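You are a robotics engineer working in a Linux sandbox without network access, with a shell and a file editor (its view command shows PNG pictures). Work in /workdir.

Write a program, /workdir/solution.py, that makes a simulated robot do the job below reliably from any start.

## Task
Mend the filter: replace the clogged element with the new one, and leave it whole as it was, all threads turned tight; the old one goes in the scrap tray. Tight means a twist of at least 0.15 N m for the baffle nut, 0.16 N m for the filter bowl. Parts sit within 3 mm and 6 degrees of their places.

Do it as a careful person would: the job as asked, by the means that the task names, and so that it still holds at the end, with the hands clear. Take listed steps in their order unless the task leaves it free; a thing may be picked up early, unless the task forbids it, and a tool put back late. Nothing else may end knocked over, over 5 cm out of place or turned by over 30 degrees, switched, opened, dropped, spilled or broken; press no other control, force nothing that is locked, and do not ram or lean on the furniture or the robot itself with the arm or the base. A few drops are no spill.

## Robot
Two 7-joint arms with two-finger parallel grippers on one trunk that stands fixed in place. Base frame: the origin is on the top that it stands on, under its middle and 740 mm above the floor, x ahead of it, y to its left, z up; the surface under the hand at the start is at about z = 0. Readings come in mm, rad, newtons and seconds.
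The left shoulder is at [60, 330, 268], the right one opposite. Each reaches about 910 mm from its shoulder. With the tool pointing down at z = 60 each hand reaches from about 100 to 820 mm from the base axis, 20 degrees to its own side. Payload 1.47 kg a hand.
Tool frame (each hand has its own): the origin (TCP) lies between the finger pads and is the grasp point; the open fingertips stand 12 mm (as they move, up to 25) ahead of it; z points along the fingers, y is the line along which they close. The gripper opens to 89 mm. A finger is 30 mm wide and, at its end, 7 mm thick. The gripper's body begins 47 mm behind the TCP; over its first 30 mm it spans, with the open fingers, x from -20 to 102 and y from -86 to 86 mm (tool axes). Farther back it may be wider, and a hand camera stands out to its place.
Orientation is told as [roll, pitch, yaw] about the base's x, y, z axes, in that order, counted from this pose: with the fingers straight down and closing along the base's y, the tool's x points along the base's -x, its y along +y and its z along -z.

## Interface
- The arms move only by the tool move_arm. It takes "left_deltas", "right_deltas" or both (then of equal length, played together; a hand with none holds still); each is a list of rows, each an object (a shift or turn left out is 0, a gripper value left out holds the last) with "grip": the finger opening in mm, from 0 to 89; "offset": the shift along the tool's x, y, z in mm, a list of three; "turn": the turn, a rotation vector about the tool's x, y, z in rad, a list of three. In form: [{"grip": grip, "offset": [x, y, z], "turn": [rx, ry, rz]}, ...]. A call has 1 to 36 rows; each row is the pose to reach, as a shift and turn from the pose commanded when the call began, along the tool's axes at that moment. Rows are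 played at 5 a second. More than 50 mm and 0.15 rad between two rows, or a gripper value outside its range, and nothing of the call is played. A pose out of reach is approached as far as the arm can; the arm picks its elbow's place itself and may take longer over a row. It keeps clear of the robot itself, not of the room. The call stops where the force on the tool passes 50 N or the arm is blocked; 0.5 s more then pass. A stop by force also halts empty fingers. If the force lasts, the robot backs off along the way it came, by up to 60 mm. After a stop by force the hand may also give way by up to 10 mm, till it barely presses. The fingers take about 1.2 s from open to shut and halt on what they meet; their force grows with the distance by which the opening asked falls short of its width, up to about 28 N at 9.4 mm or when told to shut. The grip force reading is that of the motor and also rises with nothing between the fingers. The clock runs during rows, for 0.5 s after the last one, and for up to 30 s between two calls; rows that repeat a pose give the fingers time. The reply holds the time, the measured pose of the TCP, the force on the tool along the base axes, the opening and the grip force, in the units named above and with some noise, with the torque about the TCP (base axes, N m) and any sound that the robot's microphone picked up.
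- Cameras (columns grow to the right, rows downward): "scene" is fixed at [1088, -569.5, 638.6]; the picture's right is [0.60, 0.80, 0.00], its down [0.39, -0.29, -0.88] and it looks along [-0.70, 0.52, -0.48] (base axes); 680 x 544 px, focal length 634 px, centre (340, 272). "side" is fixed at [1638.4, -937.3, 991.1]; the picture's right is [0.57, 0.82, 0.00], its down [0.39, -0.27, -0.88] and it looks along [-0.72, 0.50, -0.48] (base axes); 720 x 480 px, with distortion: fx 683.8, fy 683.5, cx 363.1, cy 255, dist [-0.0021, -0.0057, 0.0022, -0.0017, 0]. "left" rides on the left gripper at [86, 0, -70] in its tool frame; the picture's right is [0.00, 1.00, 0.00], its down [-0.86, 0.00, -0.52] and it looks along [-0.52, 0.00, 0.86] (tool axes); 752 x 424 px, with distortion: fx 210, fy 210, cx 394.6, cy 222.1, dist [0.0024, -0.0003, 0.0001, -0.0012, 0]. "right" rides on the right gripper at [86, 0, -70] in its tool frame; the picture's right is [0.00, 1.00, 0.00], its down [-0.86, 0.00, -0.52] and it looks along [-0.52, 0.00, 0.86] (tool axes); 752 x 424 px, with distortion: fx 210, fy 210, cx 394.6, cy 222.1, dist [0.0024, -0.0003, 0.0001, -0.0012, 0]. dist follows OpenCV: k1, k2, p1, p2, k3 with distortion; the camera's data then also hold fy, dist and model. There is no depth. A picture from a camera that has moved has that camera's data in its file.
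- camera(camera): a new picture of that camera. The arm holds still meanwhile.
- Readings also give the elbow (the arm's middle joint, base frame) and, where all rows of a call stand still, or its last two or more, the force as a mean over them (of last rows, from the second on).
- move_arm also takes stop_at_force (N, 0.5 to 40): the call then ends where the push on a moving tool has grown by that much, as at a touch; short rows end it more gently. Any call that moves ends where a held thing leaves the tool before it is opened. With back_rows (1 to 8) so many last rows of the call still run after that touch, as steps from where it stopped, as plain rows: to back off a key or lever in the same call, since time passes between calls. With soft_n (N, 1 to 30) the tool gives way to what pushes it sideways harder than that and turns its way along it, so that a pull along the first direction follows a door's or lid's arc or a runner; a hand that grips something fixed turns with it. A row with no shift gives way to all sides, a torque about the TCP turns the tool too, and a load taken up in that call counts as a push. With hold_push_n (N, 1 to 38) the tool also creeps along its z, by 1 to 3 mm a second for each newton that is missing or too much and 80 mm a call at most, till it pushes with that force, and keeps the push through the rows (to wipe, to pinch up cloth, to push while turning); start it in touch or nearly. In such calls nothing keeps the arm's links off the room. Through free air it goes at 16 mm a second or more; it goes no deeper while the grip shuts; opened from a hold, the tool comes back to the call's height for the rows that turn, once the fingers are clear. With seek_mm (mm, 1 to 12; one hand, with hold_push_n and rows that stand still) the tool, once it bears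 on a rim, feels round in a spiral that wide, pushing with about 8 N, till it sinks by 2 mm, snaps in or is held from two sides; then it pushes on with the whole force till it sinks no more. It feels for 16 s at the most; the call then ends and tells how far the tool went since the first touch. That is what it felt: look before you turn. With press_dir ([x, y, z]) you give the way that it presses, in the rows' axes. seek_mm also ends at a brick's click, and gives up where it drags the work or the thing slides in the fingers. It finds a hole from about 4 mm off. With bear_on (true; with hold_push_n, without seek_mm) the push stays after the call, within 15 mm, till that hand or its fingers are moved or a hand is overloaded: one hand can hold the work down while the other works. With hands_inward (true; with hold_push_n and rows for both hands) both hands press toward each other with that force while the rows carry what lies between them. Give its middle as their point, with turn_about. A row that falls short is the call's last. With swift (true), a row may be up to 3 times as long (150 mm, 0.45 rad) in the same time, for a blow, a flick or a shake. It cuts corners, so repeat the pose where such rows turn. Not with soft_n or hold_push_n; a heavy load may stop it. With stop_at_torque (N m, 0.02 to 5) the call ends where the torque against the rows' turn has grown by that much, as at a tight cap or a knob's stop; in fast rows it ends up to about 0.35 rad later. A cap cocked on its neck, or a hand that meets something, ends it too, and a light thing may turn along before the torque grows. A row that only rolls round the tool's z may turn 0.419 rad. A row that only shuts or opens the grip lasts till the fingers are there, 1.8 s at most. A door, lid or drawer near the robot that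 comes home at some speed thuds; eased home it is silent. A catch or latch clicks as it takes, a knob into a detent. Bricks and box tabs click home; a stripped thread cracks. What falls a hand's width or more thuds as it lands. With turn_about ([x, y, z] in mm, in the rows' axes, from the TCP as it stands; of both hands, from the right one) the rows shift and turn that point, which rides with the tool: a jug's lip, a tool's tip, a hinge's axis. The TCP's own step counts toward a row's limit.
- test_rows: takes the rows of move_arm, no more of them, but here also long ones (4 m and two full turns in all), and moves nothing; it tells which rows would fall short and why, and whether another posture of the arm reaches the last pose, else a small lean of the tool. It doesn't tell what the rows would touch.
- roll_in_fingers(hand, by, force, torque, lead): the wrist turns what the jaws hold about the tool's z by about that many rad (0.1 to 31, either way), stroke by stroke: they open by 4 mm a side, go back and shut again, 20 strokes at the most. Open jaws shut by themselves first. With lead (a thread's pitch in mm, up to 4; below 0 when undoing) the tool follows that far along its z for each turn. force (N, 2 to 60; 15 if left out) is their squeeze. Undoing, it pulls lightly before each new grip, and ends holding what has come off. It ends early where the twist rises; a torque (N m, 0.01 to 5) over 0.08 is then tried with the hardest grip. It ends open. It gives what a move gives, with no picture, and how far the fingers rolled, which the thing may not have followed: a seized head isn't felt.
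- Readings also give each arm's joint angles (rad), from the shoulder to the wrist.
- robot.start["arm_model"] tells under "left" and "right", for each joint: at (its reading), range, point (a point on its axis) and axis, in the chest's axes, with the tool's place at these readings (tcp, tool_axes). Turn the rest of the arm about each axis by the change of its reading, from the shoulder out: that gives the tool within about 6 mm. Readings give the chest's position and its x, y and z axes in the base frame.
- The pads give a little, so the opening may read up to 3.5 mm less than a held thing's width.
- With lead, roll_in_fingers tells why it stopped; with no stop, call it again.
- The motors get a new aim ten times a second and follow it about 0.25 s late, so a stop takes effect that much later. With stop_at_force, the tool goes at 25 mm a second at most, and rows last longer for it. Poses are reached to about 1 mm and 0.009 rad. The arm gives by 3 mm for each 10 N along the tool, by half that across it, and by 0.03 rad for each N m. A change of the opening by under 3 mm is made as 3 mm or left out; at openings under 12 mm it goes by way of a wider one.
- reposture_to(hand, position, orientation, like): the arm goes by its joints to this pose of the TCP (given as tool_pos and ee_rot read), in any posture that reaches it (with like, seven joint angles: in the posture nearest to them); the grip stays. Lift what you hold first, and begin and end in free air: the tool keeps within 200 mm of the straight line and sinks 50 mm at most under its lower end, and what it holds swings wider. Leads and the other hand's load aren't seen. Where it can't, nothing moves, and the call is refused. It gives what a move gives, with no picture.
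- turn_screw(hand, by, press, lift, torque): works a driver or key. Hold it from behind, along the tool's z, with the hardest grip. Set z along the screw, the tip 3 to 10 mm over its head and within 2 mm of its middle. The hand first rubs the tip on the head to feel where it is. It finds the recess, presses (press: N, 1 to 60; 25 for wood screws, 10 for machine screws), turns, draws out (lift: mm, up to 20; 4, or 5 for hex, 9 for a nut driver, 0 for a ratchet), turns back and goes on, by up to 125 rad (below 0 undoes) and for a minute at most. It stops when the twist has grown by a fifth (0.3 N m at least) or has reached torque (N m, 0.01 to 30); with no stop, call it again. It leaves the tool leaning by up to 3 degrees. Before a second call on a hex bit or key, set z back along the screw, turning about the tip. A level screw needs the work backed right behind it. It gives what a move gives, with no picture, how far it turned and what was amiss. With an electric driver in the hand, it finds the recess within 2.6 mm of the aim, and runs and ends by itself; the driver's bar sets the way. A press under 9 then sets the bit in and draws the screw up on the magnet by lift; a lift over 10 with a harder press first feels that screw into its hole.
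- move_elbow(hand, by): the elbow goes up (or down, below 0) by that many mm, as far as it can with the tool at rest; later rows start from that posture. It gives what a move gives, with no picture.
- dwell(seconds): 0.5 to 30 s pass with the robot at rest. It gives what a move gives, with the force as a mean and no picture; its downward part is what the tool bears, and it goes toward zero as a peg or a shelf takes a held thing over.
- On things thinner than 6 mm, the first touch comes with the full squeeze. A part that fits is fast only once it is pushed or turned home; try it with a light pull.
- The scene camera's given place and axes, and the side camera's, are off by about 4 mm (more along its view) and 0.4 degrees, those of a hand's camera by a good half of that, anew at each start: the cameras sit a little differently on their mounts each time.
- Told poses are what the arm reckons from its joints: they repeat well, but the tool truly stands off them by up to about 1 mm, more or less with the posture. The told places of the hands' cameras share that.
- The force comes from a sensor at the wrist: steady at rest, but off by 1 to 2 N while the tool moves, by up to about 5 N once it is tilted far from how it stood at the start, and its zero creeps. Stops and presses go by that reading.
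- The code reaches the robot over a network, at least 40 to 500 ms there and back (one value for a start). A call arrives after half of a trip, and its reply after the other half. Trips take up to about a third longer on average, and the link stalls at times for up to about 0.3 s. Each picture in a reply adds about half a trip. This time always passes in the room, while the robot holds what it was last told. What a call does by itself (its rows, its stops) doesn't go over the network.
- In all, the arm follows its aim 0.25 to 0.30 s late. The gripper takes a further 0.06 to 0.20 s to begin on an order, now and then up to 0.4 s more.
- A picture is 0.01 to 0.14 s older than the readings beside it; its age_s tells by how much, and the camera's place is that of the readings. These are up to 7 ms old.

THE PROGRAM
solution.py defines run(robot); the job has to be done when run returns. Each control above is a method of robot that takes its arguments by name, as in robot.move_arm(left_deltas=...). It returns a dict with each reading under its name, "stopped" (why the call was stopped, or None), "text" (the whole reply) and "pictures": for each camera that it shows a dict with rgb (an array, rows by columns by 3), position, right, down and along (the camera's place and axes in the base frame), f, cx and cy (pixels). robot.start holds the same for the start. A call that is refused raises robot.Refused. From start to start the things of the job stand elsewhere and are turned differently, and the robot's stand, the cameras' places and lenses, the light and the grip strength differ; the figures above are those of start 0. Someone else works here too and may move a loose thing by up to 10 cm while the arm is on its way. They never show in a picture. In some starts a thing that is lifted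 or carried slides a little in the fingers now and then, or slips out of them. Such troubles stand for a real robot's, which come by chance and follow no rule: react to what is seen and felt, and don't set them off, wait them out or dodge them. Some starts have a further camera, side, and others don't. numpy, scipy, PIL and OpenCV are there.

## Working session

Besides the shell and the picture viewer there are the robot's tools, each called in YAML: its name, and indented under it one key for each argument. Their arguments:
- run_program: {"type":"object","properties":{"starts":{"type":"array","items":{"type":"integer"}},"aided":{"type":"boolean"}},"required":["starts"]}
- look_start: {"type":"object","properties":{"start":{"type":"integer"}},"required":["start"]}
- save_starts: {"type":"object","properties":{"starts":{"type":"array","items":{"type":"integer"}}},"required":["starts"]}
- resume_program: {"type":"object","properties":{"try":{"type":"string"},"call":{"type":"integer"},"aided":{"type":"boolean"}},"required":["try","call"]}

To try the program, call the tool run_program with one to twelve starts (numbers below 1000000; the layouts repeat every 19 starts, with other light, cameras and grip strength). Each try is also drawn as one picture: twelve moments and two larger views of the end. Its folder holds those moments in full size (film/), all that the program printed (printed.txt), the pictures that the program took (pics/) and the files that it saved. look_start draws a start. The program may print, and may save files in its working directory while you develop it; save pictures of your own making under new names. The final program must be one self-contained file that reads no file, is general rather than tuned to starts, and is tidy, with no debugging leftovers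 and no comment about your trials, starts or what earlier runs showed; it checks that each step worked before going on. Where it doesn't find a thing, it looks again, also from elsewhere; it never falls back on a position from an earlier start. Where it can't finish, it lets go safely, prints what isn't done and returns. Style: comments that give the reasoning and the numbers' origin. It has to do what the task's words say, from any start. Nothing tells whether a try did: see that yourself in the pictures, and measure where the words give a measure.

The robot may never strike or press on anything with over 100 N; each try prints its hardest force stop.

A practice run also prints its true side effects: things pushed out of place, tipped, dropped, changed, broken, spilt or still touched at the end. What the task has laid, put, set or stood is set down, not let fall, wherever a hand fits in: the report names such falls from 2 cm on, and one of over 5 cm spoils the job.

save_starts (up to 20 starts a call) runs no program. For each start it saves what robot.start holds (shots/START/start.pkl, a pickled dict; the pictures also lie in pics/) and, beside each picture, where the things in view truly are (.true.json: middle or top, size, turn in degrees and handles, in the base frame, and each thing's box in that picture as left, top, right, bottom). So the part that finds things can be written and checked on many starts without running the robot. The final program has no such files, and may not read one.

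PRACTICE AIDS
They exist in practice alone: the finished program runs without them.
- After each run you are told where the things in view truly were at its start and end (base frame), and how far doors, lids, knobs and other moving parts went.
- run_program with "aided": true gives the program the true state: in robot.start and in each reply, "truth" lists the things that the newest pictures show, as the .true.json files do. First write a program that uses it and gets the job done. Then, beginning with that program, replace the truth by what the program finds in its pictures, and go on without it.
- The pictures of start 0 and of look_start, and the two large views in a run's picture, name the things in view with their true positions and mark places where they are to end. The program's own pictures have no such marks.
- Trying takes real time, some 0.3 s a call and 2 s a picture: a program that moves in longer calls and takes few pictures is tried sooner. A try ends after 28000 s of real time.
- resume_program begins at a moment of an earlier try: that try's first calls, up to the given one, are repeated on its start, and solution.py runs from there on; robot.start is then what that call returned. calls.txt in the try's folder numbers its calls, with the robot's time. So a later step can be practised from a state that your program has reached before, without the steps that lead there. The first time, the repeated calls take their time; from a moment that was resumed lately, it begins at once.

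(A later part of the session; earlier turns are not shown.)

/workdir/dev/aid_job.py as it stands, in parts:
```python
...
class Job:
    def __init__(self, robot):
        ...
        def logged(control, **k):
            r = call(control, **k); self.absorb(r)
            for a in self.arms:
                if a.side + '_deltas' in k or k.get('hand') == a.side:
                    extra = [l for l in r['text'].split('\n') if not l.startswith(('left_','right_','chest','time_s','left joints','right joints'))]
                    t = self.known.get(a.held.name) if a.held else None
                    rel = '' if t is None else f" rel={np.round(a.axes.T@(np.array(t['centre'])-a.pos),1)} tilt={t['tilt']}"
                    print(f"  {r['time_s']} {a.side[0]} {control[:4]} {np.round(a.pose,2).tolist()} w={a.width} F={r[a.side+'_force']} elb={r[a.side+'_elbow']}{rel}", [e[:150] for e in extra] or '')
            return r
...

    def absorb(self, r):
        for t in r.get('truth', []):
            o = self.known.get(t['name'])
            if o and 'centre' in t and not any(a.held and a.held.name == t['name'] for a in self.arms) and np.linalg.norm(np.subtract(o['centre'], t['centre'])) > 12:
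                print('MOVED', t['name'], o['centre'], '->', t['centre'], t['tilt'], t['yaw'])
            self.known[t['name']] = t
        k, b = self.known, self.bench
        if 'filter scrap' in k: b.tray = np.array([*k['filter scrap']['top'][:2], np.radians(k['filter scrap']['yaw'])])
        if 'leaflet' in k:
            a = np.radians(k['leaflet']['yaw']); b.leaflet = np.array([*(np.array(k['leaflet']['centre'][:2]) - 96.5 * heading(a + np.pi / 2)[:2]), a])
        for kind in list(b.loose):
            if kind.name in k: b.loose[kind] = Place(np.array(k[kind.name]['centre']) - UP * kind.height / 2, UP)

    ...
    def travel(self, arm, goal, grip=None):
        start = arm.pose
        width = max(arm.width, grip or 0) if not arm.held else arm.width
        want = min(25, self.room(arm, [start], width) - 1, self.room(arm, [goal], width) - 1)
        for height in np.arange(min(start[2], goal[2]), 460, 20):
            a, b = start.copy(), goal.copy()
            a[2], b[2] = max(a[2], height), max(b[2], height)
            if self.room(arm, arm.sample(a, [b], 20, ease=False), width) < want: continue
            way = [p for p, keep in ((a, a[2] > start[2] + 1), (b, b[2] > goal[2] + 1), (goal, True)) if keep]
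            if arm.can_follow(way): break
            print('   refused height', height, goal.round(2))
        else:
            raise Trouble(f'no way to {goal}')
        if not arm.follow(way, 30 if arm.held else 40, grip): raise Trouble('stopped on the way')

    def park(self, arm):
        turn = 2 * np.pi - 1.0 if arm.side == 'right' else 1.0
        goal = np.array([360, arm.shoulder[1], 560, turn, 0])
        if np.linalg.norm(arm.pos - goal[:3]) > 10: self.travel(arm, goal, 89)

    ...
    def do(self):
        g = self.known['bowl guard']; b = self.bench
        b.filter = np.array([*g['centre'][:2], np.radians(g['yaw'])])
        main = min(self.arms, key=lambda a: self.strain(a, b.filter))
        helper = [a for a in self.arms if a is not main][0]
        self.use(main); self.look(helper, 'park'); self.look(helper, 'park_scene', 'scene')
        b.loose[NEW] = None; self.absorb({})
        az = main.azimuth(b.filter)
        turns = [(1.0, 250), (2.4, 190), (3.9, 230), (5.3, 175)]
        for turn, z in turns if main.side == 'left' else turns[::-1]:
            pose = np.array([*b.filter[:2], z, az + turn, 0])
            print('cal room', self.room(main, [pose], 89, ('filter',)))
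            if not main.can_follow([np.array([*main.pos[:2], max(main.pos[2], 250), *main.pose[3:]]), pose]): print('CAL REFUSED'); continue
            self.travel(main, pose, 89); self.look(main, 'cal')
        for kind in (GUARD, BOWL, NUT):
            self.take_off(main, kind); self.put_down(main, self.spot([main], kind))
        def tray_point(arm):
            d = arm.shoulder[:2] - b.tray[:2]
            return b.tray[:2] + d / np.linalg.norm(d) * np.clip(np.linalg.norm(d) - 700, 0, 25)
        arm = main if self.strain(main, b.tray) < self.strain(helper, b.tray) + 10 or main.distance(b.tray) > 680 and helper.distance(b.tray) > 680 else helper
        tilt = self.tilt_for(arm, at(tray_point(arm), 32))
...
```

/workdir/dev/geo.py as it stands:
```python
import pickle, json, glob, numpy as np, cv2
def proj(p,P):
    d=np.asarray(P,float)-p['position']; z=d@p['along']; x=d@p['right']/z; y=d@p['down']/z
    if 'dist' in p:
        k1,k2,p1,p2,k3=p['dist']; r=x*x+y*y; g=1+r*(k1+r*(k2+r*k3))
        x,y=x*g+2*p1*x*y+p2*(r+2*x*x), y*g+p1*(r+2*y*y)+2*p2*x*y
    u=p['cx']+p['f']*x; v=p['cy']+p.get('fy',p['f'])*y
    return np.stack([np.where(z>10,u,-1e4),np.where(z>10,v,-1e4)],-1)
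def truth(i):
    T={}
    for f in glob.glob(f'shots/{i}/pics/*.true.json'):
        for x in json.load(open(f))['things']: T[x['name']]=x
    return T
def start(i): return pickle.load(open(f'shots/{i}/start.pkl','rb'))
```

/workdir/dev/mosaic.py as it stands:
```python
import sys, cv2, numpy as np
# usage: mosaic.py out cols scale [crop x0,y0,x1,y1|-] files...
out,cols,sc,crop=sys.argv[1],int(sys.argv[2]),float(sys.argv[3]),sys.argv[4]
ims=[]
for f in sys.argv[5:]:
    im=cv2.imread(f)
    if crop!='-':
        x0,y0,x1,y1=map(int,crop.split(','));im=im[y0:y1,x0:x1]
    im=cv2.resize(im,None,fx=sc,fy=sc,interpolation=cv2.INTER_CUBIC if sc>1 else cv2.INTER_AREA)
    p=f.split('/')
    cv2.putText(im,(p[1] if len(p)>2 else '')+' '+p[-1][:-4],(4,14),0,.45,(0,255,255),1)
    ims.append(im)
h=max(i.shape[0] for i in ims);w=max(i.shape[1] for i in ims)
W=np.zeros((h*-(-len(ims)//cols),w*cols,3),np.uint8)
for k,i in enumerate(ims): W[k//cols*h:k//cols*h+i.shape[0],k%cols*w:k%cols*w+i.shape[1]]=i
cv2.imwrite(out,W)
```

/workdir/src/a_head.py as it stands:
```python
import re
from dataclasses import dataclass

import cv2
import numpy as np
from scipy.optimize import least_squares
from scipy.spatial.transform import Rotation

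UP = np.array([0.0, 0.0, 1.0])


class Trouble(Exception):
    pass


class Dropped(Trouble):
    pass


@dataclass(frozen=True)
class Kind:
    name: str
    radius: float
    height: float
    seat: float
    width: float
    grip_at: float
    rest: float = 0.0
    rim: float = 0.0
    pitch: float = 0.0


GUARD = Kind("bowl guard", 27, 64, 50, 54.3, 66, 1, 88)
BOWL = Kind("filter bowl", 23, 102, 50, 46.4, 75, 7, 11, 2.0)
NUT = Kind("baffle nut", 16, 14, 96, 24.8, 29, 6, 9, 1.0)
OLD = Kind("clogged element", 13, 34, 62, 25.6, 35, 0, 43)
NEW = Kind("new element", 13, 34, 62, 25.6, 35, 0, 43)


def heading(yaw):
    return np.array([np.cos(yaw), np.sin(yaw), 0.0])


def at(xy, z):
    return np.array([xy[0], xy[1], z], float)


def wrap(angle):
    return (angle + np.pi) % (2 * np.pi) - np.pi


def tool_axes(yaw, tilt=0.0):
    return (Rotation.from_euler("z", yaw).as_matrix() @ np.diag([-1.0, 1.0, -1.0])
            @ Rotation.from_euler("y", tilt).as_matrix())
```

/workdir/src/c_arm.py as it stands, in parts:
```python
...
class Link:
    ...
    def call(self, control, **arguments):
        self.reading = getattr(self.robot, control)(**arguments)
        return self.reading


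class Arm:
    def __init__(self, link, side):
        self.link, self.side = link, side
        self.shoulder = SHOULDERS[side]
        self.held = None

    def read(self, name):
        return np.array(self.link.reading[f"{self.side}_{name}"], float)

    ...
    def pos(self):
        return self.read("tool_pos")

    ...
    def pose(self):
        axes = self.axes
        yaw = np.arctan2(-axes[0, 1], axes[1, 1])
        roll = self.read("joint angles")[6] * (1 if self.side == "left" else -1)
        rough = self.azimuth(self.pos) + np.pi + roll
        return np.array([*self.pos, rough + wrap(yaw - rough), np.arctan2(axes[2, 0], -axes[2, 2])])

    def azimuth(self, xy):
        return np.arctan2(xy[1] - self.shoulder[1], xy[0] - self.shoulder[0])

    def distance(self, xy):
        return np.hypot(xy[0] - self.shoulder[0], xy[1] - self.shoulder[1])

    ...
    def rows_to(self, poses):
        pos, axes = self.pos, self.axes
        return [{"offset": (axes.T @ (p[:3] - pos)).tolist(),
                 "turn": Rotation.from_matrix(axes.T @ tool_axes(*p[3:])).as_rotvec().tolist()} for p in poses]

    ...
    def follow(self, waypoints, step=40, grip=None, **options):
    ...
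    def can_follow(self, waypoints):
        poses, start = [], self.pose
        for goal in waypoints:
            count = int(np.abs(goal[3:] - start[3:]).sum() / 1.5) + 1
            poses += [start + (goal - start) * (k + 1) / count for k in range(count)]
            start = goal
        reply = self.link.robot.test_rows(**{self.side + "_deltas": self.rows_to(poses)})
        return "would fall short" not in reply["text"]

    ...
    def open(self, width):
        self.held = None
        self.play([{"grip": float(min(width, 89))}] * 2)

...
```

View /workdir/dev/a.png

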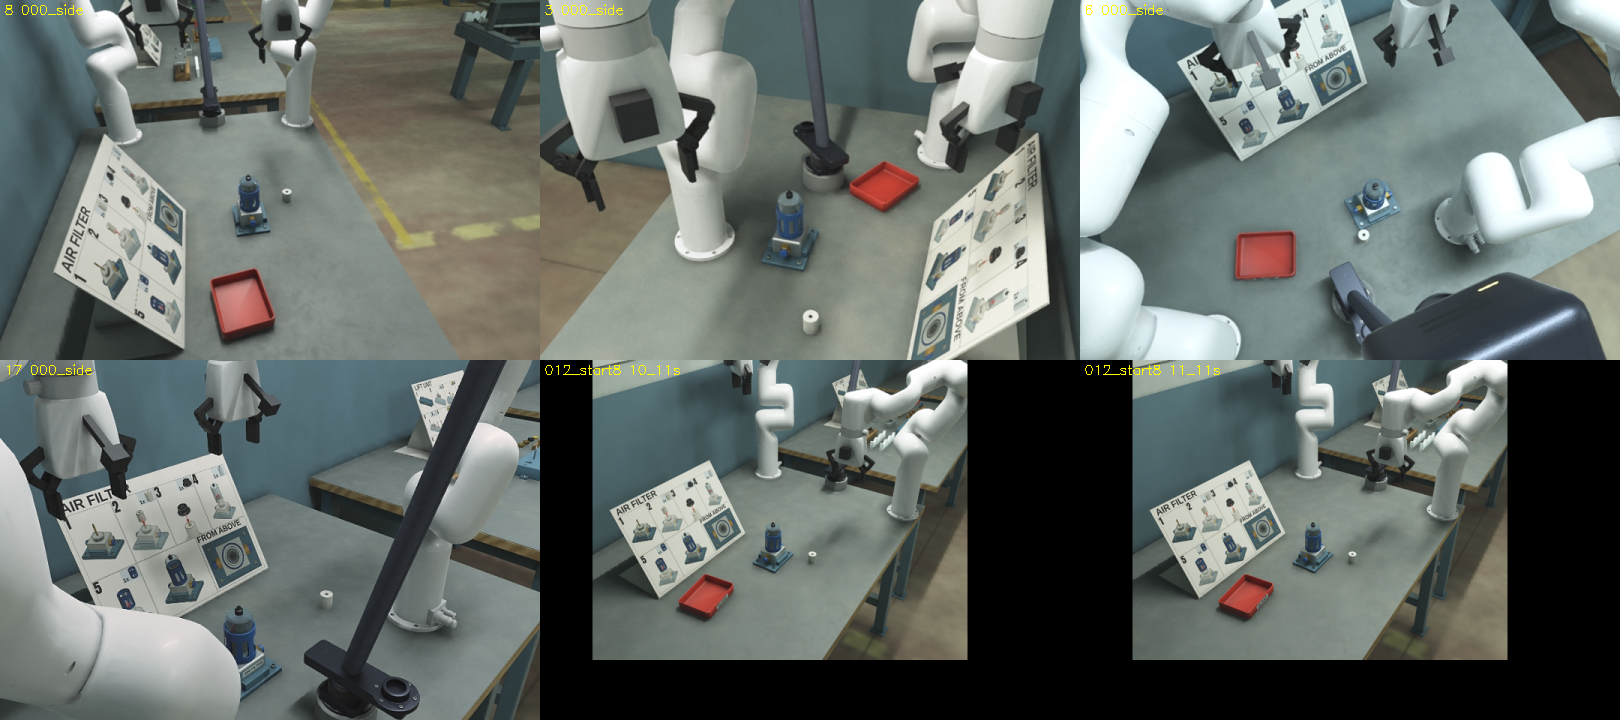

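```bash
cd /workdir; cat src/a_head.py src/c_arm.py > solution.py; cat >> solution.py <<'E'
def run(robot):
    link=Link(robot); a=Arm(link,'left'); b=Arm(link,'right')
    p=a.pose; print(p,b.pose)
    def show(poses):
        r=robot.test_rows(**{'right_deltas':b.rows_to(poses)}); print(r['text'])
    show([np.array([360,-330,560,5.28,0])])
    show([np.array([360,-330,500,5.28,0])])
    show([np.array([400,-330,450,5.28,0])])
    link.call('reposture_to',hand='left',position=[450,200,330],orientation=list(Rotation.from_matrix(tool_axes(-1.57,-1.5)@tool_axes(0).T).as_euler('xyz')))
    print(a.pose)
    robot.camera(camera='left')
    p=a.pose
    a.follow([p+[0,0,0,-0.6,-0.2]]); robot.camera(camera='left'); print(a.pose)
E
```

```text
(no output)
```

run_program:
  starts: [8]
  aided: true

```text
start 8: the program ran to its end; ended at 9 s after 7 calls; force stops 0; side effects: none; picture: runs/013_start8/film.png
truly, at the start (base frame, mm): new element middle [538.0, 174.0, 17.0], turned -69.0 degrees; baffle nut middle [600.0, 57.0, 103.0], turned 180.0 degrees; filter bowl middle [600.0, 57.0, 101.0], turned 180.0 degrees; bowl guard middle [600.0, 57.0, 82.0], turned 180.0 degrees; clogged element middle [600.0, 57.0, 79.0], turned 180.0 degrees; filter scrap top [870.0, -4.0, 4.0], turned -173.0 degrees
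truly, at the end (base frame, mm): new element middle [538.0, 174.0, 17.0], turned -69.0 degrees; baffle nut middle [600.0, 57.0, 103.0], turned 180.0 degrees; filter bowl middle [600.0, 57.0, 101.0], turned 180.0 degrees; bowl guard middle [600.0, 57.0, 82.0], turned 180.0 degrees; clogged element middle [600.0, 57.0, 79.0], turned 180.0 degrees; filter scrap top [870.0, -4.0, 4.0], turned -173.0 degrees
[340.4 194.1 355.8   0.    0. ] [ 374.9        -112.6         421.            6.28318531    0.        ]
every row is in reach
every row is in reach
every row is in reach
[450.3        200.9        330.3          4.71610807  -1.4990322 ]
[450.2        199.7        330.           4.11018863  -1.69859264]
```

```bash
cd /workdir; python3 dev/mosaic.py dev/a.png 2 1 - $(ls runs/013_start8/pics/*left.png | tail -2)
```

```text
(no output)
```

View /workdir/dev/a.png

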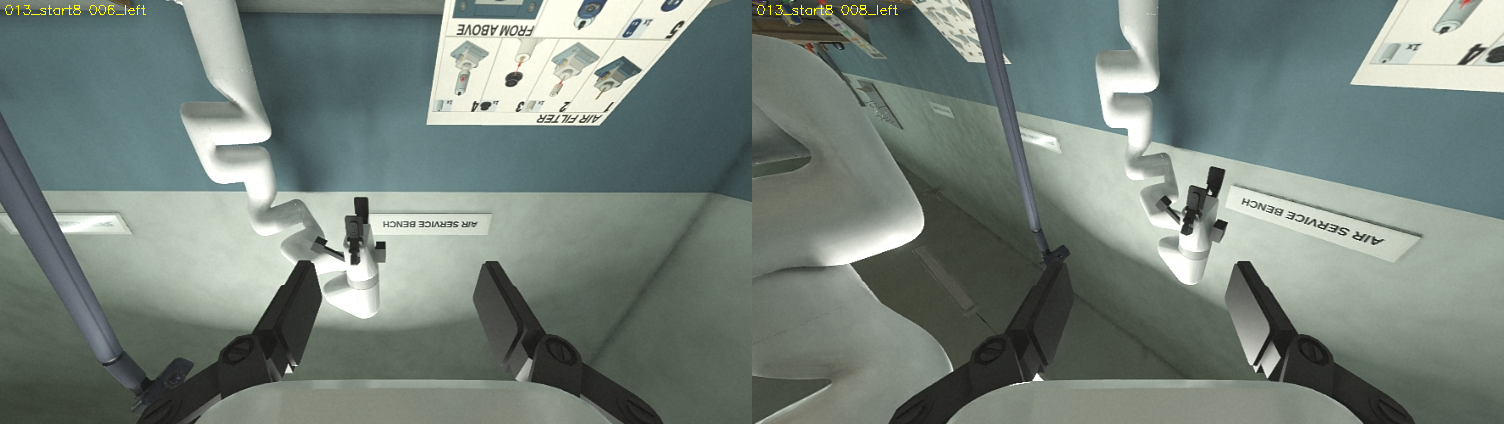

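```bash
cd /workdir; cat > dev/ortho2.py <<'E'
import sys; sys.path.insert(0,'dev')
from geo import *
from scipy.spatial.transform import Rotation as Ro
ims=[]
for i,c in ((0,'side'),(15,'right'),(1,'right')):
    s=start(i);T=truth(i);f=T['bowl guard'];a=np.radians(f['yaw']);u=np.array([np.cos(a),np.sin(a),0]);v=np.array([-u[1],u[0],0])
    U,V=np.meshgrid(np.arange(-1200,1800,6.),np.arange(900,-1200,-6.))
    o=np.array([*f['centre'][:2],-740])
    P=o+U[...,None]*u+V[...,None]*v
    p=s['pictures'][c];uv=proj(p,P).astype(np.float32)
    im=cv2.remap(p['rgb'],uv[...,0],uv[...,1],cv2.INTER_LINEAR)[...,::-1].copy()
    cv2.rectangle(im,(int(550/6),int(340/6)),(int(1850/6),int(1235/6)),(0,255,255),1)
    ims.append(im)
top=np.hstack(ims)
def fk(s,side):
    m=s['arm_model'][side];return np.array(m['point'])+[0,0,268],np.array(m['axis'])
ims=[]
for i,c,crop in ((0,'side',(60,0,500,350)),(10,'scene',(20,0,420,420)),(3,'scene',(0,0,680,500))):
    s=start(i);p=s['pictures'][c];im=p['rgb'][...,::-1].copy()
    def ball(P,r,col):
        uv=proj(p,P);z=(P-p['position'])@p['along'];cv2.circle(im,tuple(np.int32(uv)),int(r*p['f']/z),col,1)
    for side in('left','right'):
        P,A=fk(s,side)
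        ball(P[1],5,(0,0,255));ball(P[3],5,(0,0,255));ball(P[4],5,(0,0,255))
        ball(P[1]+A[1]*75,50,(0,255,0));ball(P[3]-A[3]*75,50,(255,0,0))
    im=im[crop[1]:crop[3],crop[0]:crop[2]];ims.append(cv2.resize(im,(500,420)))
cv2.imwrite('dev/a.png',np.vstack([top,np.hstack(ims)]))
E
python3 dev/ortho2.py
```

```text
(no output)
```

View /workdir/dev/a.png

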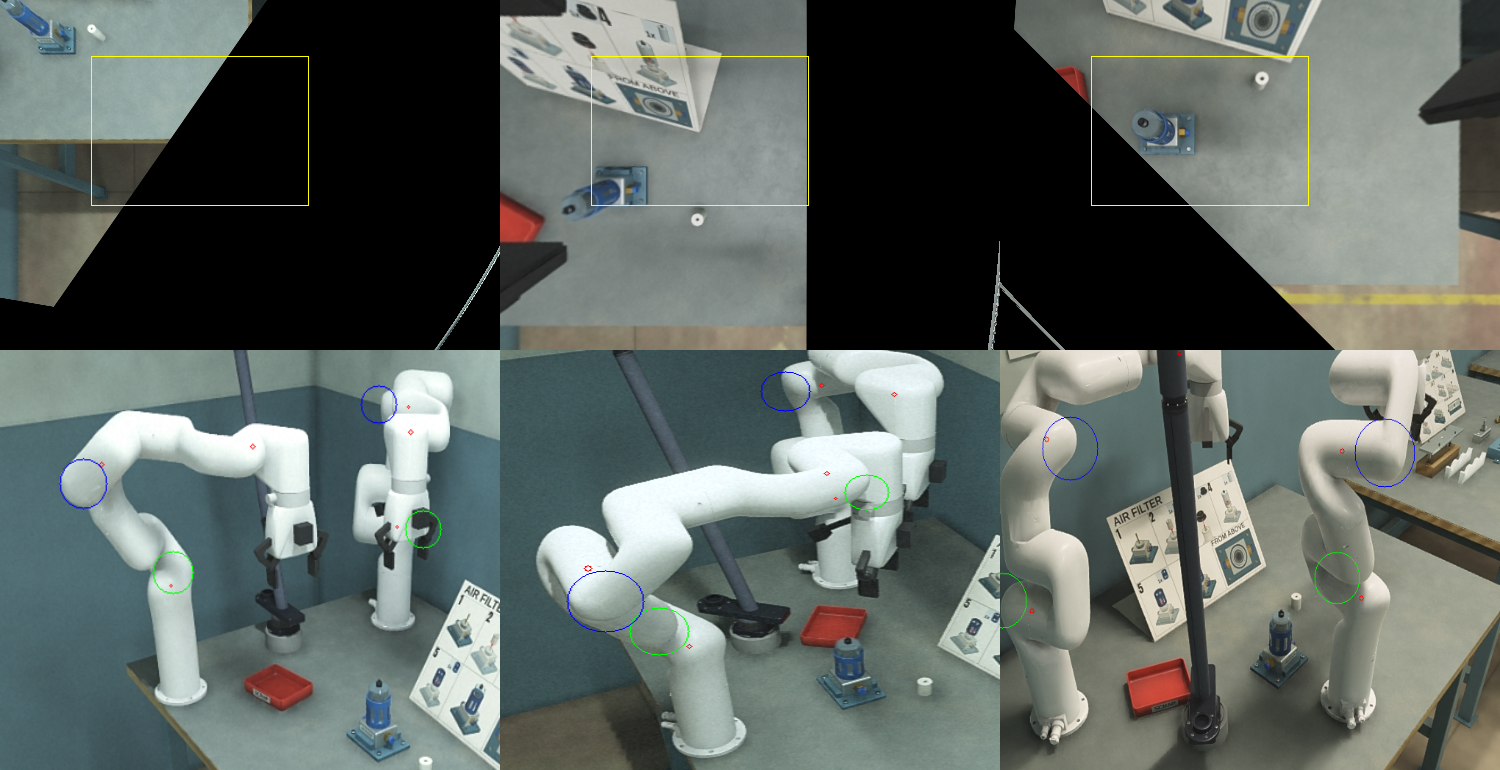

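```bash
cd /workdir
python3 - <<'E'
s=open('dev/aid_job.py').read()
s=s.replace("""        turn = 2 * np.pi - 1.0 if arm.side == 'right' else 1.0
        goal = np.array([360, arm.shoulder[1], 560, turn, 0])
""","""        turn = np.clip(arm.pose[3] - arm.azimuth(arm.pos), 0.6, 2 * np.pi - 0.6)
        goal = np.array([*(arm.shoulder + 350 * heading(arm.home))[:2], 540, arm.home + turn, 0])
""")
s=s.replace("print('   refused height', height, goal.round(2))","print('   refused height', height, goal.round(2), arm.why[:200])")
s=s.replace("(1.0, 250)","(1.0, 230)").replace("(3.9, 230)","(3.9, 215)").replace("max(main.pos[2], 250)","max(main.pos[2], 230)")
s=s.replace("for turn, z in turns if main.side == 'left' else turns[::-1]:","for turn, z in turns if main.pose[3] - main.azimuth(main.pos) < np.pi else turns[::-1]:")
s=s.replace("print('CAL REFUSED')","print('CAL REFUSED', main.why[:200])")
s=s.replace("""elb={r[a.side+'_elbow']}""","""elb={self.elb(a)}""")
s=s.replace("""    def absorb(self, r):""","""    def elb(self, a):
        e = a.read('elbow') - a.shoulder; az = a.azimuth(a.pos); sg = 1 if a.side == 'left' else -1
        return f"(r{a.distance(a.pos):.0f} rad{e@heading(az):.0f} out{sg*e@heading(az+np.pi/2):.0f})"

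    def absorb(self, r):""")
open('dev/aid_job.py','w').write(s)
s=open('src/c_arm.py').read()
s=s.replace("""        self.held = None

    def read""","""        self.held = None
        self.home = self.azimuth(self.pos)

    def read""")
s=s.replace("""        return "would fall short" not in reply["text"]""","""        self.why = reply["text"]
        return "would fall short" not in reply["text"]""")
open('src/c_arm.py','w').write(s)
E
cat src/a_head.py src/c_arm.py dev/aid_job.py > solution.py
```

```text
(no output)
```

run_program:
  starts: [3,8]
  aided: true

```text
start 3: the program ran to its end; ended at 10 s after 26 calls; force stops 0; side effects: none; picture: runs/014_start3/film.png
truly, at the start (base frame, mm): new element middle [369.0, -247.0, 17.0], turned -152.0 degrees; baffle nut middle [172.0, -182.0, 103.0], turned -45.0 degrees; filter bowl middle [172.0, -182.0, 101.0], turned -45.0 degrees; bowl guard middle [172.0, -182.0, 82.0], turned -45.0 degrees; clogged element middle [172.0, -182.0, 79.0], turned -45.0 degrees; filter scrap top [108.0, 106.0, 4.0], turned -74.0 degrees; leaflet middle [474.0, 41.0, 133.0], turned -48.0 degrees
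truly, at the end (base frame, mm): new element middle [369.0, -247.0, 17.0], turned -152.0 degrees; baffle nut middle [172.0, -182.0, 103.0], turned -45.0 degrees; filter bowl middle [172.0, -182.0, 101.0], turned -45.0 degrees; bowl guard middle [172.0, -182.0, 82.0], turned -45.0 degrees; clogged element middle [172.0, -182.0, 79.0], turned -45.0 degrees; filter scrap top [108.0, 106.0, 4.0], turned -74.0 degrees; leaflet middle [474.0, 41.0, 133.0], turned -48.0 degrees; scrap tray middle [108.0, 106.0, 15.0], turned -74.0 degrees
ear posture reaches the last pose from here; it does with the tool turned by [-0.524, 
   refused height 317.0 [ 1.72e+02 -1.82e+02  1.97e+02 -5.00e-02  0.00e+00] left hand would fall short: row 1, 2 (row 1: the arm would meet the other arm; short by 7.0 mm and 0.0 rad; no clear posture reaches the last pose from here; it does with the tool turned by [-0.524, 0
   refused height 337.0 [ 1.72e+02 -1.82e+02  1.97e+02 -5.00e-02  0.00e+00] left hand would fall short: row 1, 2 (row 1: the arm would meet the other arm; short by 4.0 mm and 0.0 rad; no clear posture reaches the last pose from here; it does with the tool turned by [-0.524, 0
   refused height 357.0 [ 1.72e+02 -1.82e+02  1.97e+02 -5.00e-02  0.00e+00] left hand would fall short: row 2 (row 2: the arm would meet the other arm; short by 152.0 mm and 0.0 rad; no clear posture reaches the last pose from here; it does with the tool turned by [-0.524, 0.
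   refused height 377.0 [ 1.72e+02 -1.82e+02  1.97e+02 -5.00e-02  0.00e+00] left hand would fall short: row 3 (row 3: the arm would meet the other arm; short by 152.0 mm and 0.0 rad; no clear posture reaches the last pose from here; it does with the tool turned by [-0.524, 0.
   refused height 397.0 [ 1.72e+02 -1.82e+02  1.97e+02 -5.00e-02  0.00e+00] left hand would fall short: row 3 (row 3: the arm would meet the other arm; short by 152.0 mm and 0.0 rad; no clear posture reaches the last pose from here; it does with the tool turned by [-0.524, 0.
   refused height 417.0 [ 1.72e+02 -1.82e+02  1.97e+02 -5.00e-02  0.00e+00] left hand would fall short: row 3 (row 3: the arm would meet the other arm; short by 153.0 mm and 0.0 rad; no clear posture reaches the last pose from here; it does with the tool turned by [-0.524, 0.
   refused height 437.0 [ 1.72e+02 -1.82e+02  1.97e+02 -5.00e-02  0.00e+00] left hand would fall short: row 3 (row 3: the arm would meet the other arm; short by 153.0 mm and 0.0 rad; no clear posture reaches the last pose from here; it does with the tool turned by [-0.524, 0.
   refused height 457.0 [ 1.72e+02 -1.82e+02  1.97e+02 -5.00e-02  0.00e+00] left hand would fall short: row 3 (row 3: the arm would meet the other arm; short by 152.0 mm and 0.0 rad; no clear posture reaches the last pose from here; it does with the tool turned by [-0.524, 0.
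TROUBLE no way to [ 1.72000000e+02 -1.82000000e+02  1.97000000e+02 -4.50404637e-02
  0.00000000e+00]
  9.7 l move [461.8, -23.1, 249.6, 0.0, 0.0] w=88.8 F=[0.0, -0.2, 0.2] elb=(r535 rad111 out15)

start 8: the program ran to its end; ended at 869 s after 183 calls; force stops 0; side effects: none; picture: runs/014_start8/film.png
truly, at the start (base frame, mm): new element middle [538.0, 174.0, 17.0], turned -69.0 degrees; baffle nut middle [600.0, 57.0, 103.0], turned 180.0 degrees; filter bowl middle [600.0, 57.0, 101.0], turned 180.0 degrees; bowl guard middle [600.0, 57.0, 82.0], turned 180.0 degrees; clogged element middle [600.0, 57.0, 79.0], turned 180.0 degrees; filter scrap top [870.0, -4.0, 4.0], turned -173.0 degrees
truly, at the end (base frame, mm): new element middle [600.0, 57.0, 79.0], turned -78.0 degrees; baffle nut middle [600.0, 57.0, 103.0], turned 168.0 degrees; filter bowl middle [600.0, 57.0, 101.0], turned 13.0 degrees; bowl guard middle [600.0, 57.0, 82.0], turned -180.0 degrees; clogged element middle [848.0, 5.0, 21.0], turned -176.0 degrees; filter scrap top [871.0, -4.0, 4.0], turned -173.0 degrees; leaflet middle [736.0, -218.0, 133.0], turned 179.0 degrees; scrap tray middle [871.0, -4.0, 15.0], turned -173.0 degrees
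0.1, 57.2, 125.9, 2.83, 0.01] w=68.8 F=[-0.2, -0.2, -0.3] elb=(r605 rad196 out13) ['fingers rolled: 0.681', 'strokes: 2', 'stopped: the twist at the wrist rose to the torque asked for']
  824.0 l roll [600.2, 57.1, 125.9, 2.66, 0.02] w=70.1 F=[-0.1, -0.2, -0.2] elb=(r605 rad196 out16) ['fingers rolled: 0.017', 'strokes: 2', 'stopped: the twist at the wrist rose to the torque asked for']
  826.3 l move [600.4, 57.2, 197.7, 2.66, 0.02] w=70.1 F=[-0.1, -0.1, -0.2] elb=(r605 rad180 out14) 
pick bowl guard [449.    60.    66.     2.53   0.  ] 44.68678093030047
  830.2 l move [448.7, 60.1, 122.8, 2.54, -0.0] w=83.8 F=[-0.1, -0.1, -0.2] elb=(r473 rad97 out10) 
  832.2 l move [449.2, 60.0, 93.0, 2.54, -0.01] w=83.8 F=[-0.1, -0.2, -0.1] elb=(r474 rad112 out13) 
  834.7 l move [449.0, 60.3, 66.1, 2.54, -0.01] w=83.8 F=[-0.2, -0.1, -0.1] elb=(r473 rad128 out17) 
  837.1 l move [448.7, 60.0, 66.3, 2.54, -0.0] w=54.1 F=[-0.2, -0.3, -0.1] elb=(r473 rad127 out17) 
  839.1 l move [448.4, 60.1, 96.2, 2.54, -0.0] w=54.1 F=[-0.2, -0.1, -0.5] elb=(r473 rad109 out12) rel=[-0.2  0.4 34.2] tilt=0 
  843.9 l move [600.7, 57.5, 233.0, 2.67, 0.0] w=54.1 F=[-0.1, -0.1, -0.4] elb=(r605 rad180 out14) rel=[ 0.5  0.1 34. ] tilt=0 
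  845.5 l move [599.9, 57.0, 233.0, 2.67, 0.01] w=54.1 F=[-0.2, -0.1, -0.5] elb=(r605 rad178 out14) rel=[-0.1  0.1 34. ] tilt=0 
  846.8 l move [600.1, 56.8, 232.9, 2.67, -0.01] w=54.1 F=[-0.1, 0.0, -0.5] elb=(r605 rad181 out14) rel=[ 0.1 -0.1 33.9] tilt=0 
  848.0 l move [599.9, 57.1, 232.6, 2.68, -0.0] w=54.1 F=[-0.1, -0.1, -0.6] elb=(r605 rad179 out14) rel=[ 0.1 -0.1 34.6] tilt=0 
  855.0 l move [599.9, 57.1, 117.7, 2.68, 0.0] w=54.1 F=[-0.2, -0.1, 0.6] elb=(r605 rad200 out17) rel=[ 0.   0.1 34.7] tilt=0 ["stopped in row 31 (left hand): the force on the tool changed by as much as was asked; the commanded pose now lies on the row's line, as far along as t"]
high bowl guard 0.7000000000000028
  858.7 l move [603.2, 55.7, 106.8, 2.68, 0.02] w=54.1 F=[-10.0, 4.3, 25.1] elb=(r609 rad204 out18) rel=[-3.9  0.3 24.7] tilt=0 ['heard: snap']
  861.5 l move [603.1, 55.8, 106.9, 2.68, 0.02] w=54.1 F=[5.2, -2.6, 0.8] elb=(r608 rad203 out17) rel=[-3.7  0.3 24.8] tilt=0 
  863.5 l move [603.2, 55.8, 106.8, 2.68, 0.02] w=73.6 F=[-0.1, -0.2, -0.3] elb=(r608 rad203 out17) 
  866.2 l move [601.2, 56.7, 194.2, 2.67, 0.0] w=73.6 F=[0.1, -0.1, -0.3] elb=(r606 rad184 out15) 
  868.6 l move [601.1, 56.1, 253.1, 2.67, 0.01] w=73.6 F=[-0.3, -0.1, -0.4] elb=(r606 rad178 out13) 
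DONE
```

```bash
cd /workdir && ls && wc -l src/* dev/*.py && cat src/a_head.py src/c_arm.py
```

```text
dev
pics
runs
shots
solution.py
src
start0
   54 src/a_head.py
  195 src/c_arm.py
  224 dev/aid_job.py
   14 dev/geo.py
   40 dev/lib0.py
   16 dev/mosaic.py
   29 dev/ortho.py
   27 dev/ortho2.py
   30 dev/plan.py
   12 dev/show.py
  641 total
import re
from dataclasses import dataclass

import cv2
import numpy as np
from scipy.optimize import least_squares
from scipy.spatial.transform import Rotation

UP = np.array([0.0, 0.0, 1.0])


class Trouble(Exception):
    pass


class Dropped(Trouble):
    pass


@dataclass(frozen=True)
class Kind:
    name: str
    radius: float
    height: float
    seat: float
    width: float
    grip_at: float
    rest: float = 0.0
    rim: float = 0.0
    pitch: float = 0.0


GUARD = Kind("bowl guard", 27, 64, 50, 54.3, 66, 1, 88)
BOWL = Kind("filter bowl", 23, 102, 50, 46.4, 75, 7, 11, 2.0)
NUT = Kind("baffle nut", 16, 14, 96, 24.8, 29, 6, 9, 1.0)
OLD = Kind("clogged element", 13, 34, 62, 25.6, 35, 0, 43)
NEW = Kind("new element", 13, 34, 62, 25.6, 35, 0, 43)


def heading(yaw):
    return np.array([np.cos(yaw), np.sin(yaw), 0.0])


def at(xy, z):
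    return np.array([xy[0], xy[1], z], float)


def wrap(angle):
    return (angle + np.pi) % (2 * np.pi) - np.pi


def tool_axes(yaw, tilt=0.0):
    return (Rotation.from_euler("z", yaw).as_matrix() @ np.diag([-1.0, 1.0, -1.0])
            @ Rotation.from_euler("y", tilt).as_matrix())


SHOULDERS = {"left": np.array([60.0, 330.0, 268.0]), "right": np.array([60.0, -330.0, 268.0])}
UPPER_ARM, FOREARM = 298.0, 351.0
WRIST_BACK, WRIST_ASIDE = 247.0, 76.0


def tip_reach(width):
    return float(np.interp(width, [26, 46, 54, 70, 89], [25.5, 23.7, 22.8, 19.0, 13.0]))


def hand_points(width):
    half, tip = width / 2, tip_reach(width)
    points = [(x, s * (half + out), z) for x in (-15, 0, 15) for s in (-1, 1)
              for out, z in ((0, tip), (7, tip), (12, tip - 22), (24, tip - 45), (42, -47))]
    points += [(x, y, -47) for x in (-20, 20) for y in (-45, -15, 15, 45)]
    points += [(x, y, z) for x in (-40, 40) for y in (-60, -20, 20, 60) for z in (-80, -120)]
    points += [(-58, y, -90) for y in (-20, 20)]
    points += [(x, y, z) for x in (50, 76, 102) for y in (-16, 16) for z in (-50, -90)]
    points += [(*50 * heading(a)[:2], z) for a in np.arange(8) * np.pi / 4 for z in (-170, -230, -290)]
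    return np.array(points, float)


class Link:
    def __init__(self, robot):
        self.robot = robot
        self.reading = robot.start

    def call(self, control, **arguments):
        self.reading = getattr(self.robot, control)(**arguments)
        return self.reading


class Arm:
    def __init__(self, link, side):
        self.link, self.side = link, side
        self.shoulder = SHOULDERS[side]
        self.held = None
        self.home = self.azimuth(self.pos)

    def read(self, name):
        return np.array(self.link.reading[f"{self.side}_{name}"], float)

    @property
    def pos(self):
        return self.read("tool_pos")

    @property
    def axes(self):
        return Rotation.from_euler("xyz", self.read("ee_rot")).as_matrix() @ tool_axes(0)

    @property
    def width(self):
        return float(self.read("width"))

    @property
    def pose(self):
        axes = self.axes
        yaw = np.arctan2(-axes[0, 1], axes[1, 1])
        roll = self.read("joint angles")[6] * (1 if self.side == "left" else -1)
        rough = self.azimuth(self.pos) + np.pi + roll
        return np.array([*self.pos, rough + wrap(yaw - rough), np.arctan2(axes[2, 0], -axes[2, 2])])

    def azimuth(self, xy):
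        return np.arctan2(xy[1] - self.shoulder[1], xy[0] - self.shoulder[0])

    def distance(self, xy):
        return np.hypot(xy[0] - self.shoulder[0], xy[1] - self.shoulder[1])

    def wrist(self, pose):
        along = tool_axes(*pose[3:])[:, 2]
        out = heading(self.azimuth(pose))
        aside = out - along * (out @ along)
        return pose[:3] - WRIST_BACK * along - WRIST_ASIDE * aside / np.linalg.norm(aside)

    def stretch(self, pose):
        return np.linalg.norm(self.wrist(pose) - self.shoulder) / (UPPER_ARM + FOREARM)

    def rows_to(self, poses):
        pos, axes = self.pos, self.axes
        return [{"offset": (axes.T @ (p[:3] - pos)).tolist(),
                 "turn": Rotation.from_matrix(axes.T @ tool_axes(*p[3:])).as_rotvec().tolist()} for p in poses]

    def play(self, rows, **options):
        reply = self.link.call("move_arm", **{self.side + "_deltas": rows}, **options)
        if self.held and self.width < self.held.width - 5:
            kind, self.held = self.held, None
            raise Dropped(f"the {kind.name} slipped out of the fingers")
        return reply

    @staticmethod
    def sample(start, waypoints, step, ease=True):
        poses = []
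        for goal in waypoints:
            change = goal - start
            count = max(np.linalg.norm(change[:3]) / step, np.hypot(*change[3:]) / 0.13, 0.1)
            count = int(np.ceil(count * (np.pi / 2 if ease else 1)))
            share = np.arange(1, count + 1) / count
            poses += [start + change * s for s in ((1 - np.cos(np.pi * share)) / 2 if ease else share)]
            start = goal
        return poses

    def follow(self, waypoints, step=40, grip=None, **options):
        poses = self.sample(self.pose, waypoints, step, ease="stop_at_force" not in options)
        poses.append(poses[-1])
        while poses:
            count, start = 1, self.pose
            while count < min(36, len(poses)) and np.abs(poses[count][3:] - start[3:]).sum() < 3:
                count += 1
            rows = self.rows_to(poses[:count])
            if grip is not None:
                rows[0]["grip"] = grip
            reply = self.play(rows, **options)
            if reply["stopped"] or "out of reach" in reply["text"]:
                return False
            poses = poses[count:]
        return True

    def can_follow(self, waypoints):
        poses, start = [], self.pose
        for goal in waypoints:
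            count = int(np.abs(goal[3:] - start[3:]).sum() / 1.5) + 1
            poses += [start + (goal - start) * (k + 1) / count for k in range(count)]
            start = goal
        reply = self.link.robot.test_rows(**{self.side + "_deltas": self.rows_to(poses)})
        self.why = reply["text"]
        return "would fall short" not in reply["text"]

    def settle(self, pose):
        for _ in range(3):
            lean = Rotation.from_matrix(self.axes.T @ tool_axes(*pose[3:])).magnitude()
            if np.linalg.norm(self.pos - pose[:3]) < 0.45 and lean < 0.006:
                break
            self.follow([pose])

    def shift(self, by, step=20, **options):
        goal = self.pose
        goal[:3] += by
        return self.follow([goal], step, **options)

    def feel_down(self, z, force=4.0):
        return not self.shift(UP * (z - self.pos[2]), step=4, stop_at_force=force)

    def open(self, width):
        self.held = None
        self.play([{"grip": float(min(width, 89))}] * 2)

    def close_on(self, kind):
        self.play([{"grip": 0}] * 2)
        return abs(self.width - kind.width) < 3


class Bench:
    """What stands where."""

    def __init__(self):
        self.filter = self.tray = self.leaflet = None
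        self.stack_top = 152.0
        self.loose = {}

    def clearance(self, points, without=()):
        points = np.asarray(points, float)
        x, y, z = points[..., 0], points[..., 1], points[..., 2]

        def post(centre, radius, top):
            return np.maximum(np.hypot(x - centre[0], y - centre[1]) - radius, z - top)

        def local(place):
            c, s = np.cos(place[2]), np.sin(place[2])
            return (x - place[0]) * c + (y - place[1]) * s, (y - place[1]) * c - (x - place[0]) * s

        def box(place, half_u, half_v, top):
            u, v = local(place)
            return np.maximum(np.maximum(abs(u) - half_u, abs(v) - half_v), z - top)

        gaps = [post(s, 65, 600) for s in SHOULDERS.values()] + [post((0, 0), 50, 600), box((0, 0, 0), 80, 40, 120)]
        if self.filter is not None and "filter" not in without:
            gaps += [box(self.filter, 56, 46, 14), box(self.filter, 56, 34, 50), post(self.filter, 27, self.stack_top)]
        if self.tray is not None and "tray" not in without:
            gaps.append(box(self.tray, 70, 55, 30))
        if self.leaflet is not None:
            u, v = local(self.leaflet)
            gaps.append(np.max([abs(u) - 210, z * 0.5 - v * 0.866, v - 195, z - 265], axis=0))
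        for kind, place in self.loose.items():
            if kind not in without:
                for share in (0.0, 0.5, 1.0):
                    centre = place.foot + place.axis * kind.height * share
                    gaps.append(post(centre, kind.radius, centre[2] + kind.radius * np.hypot(*place.axis[:2])))
        return np.min(gaps, axis=0)


@dataclass
class Place:
    foot: np.ndarray
    axis: np.ndarray
```

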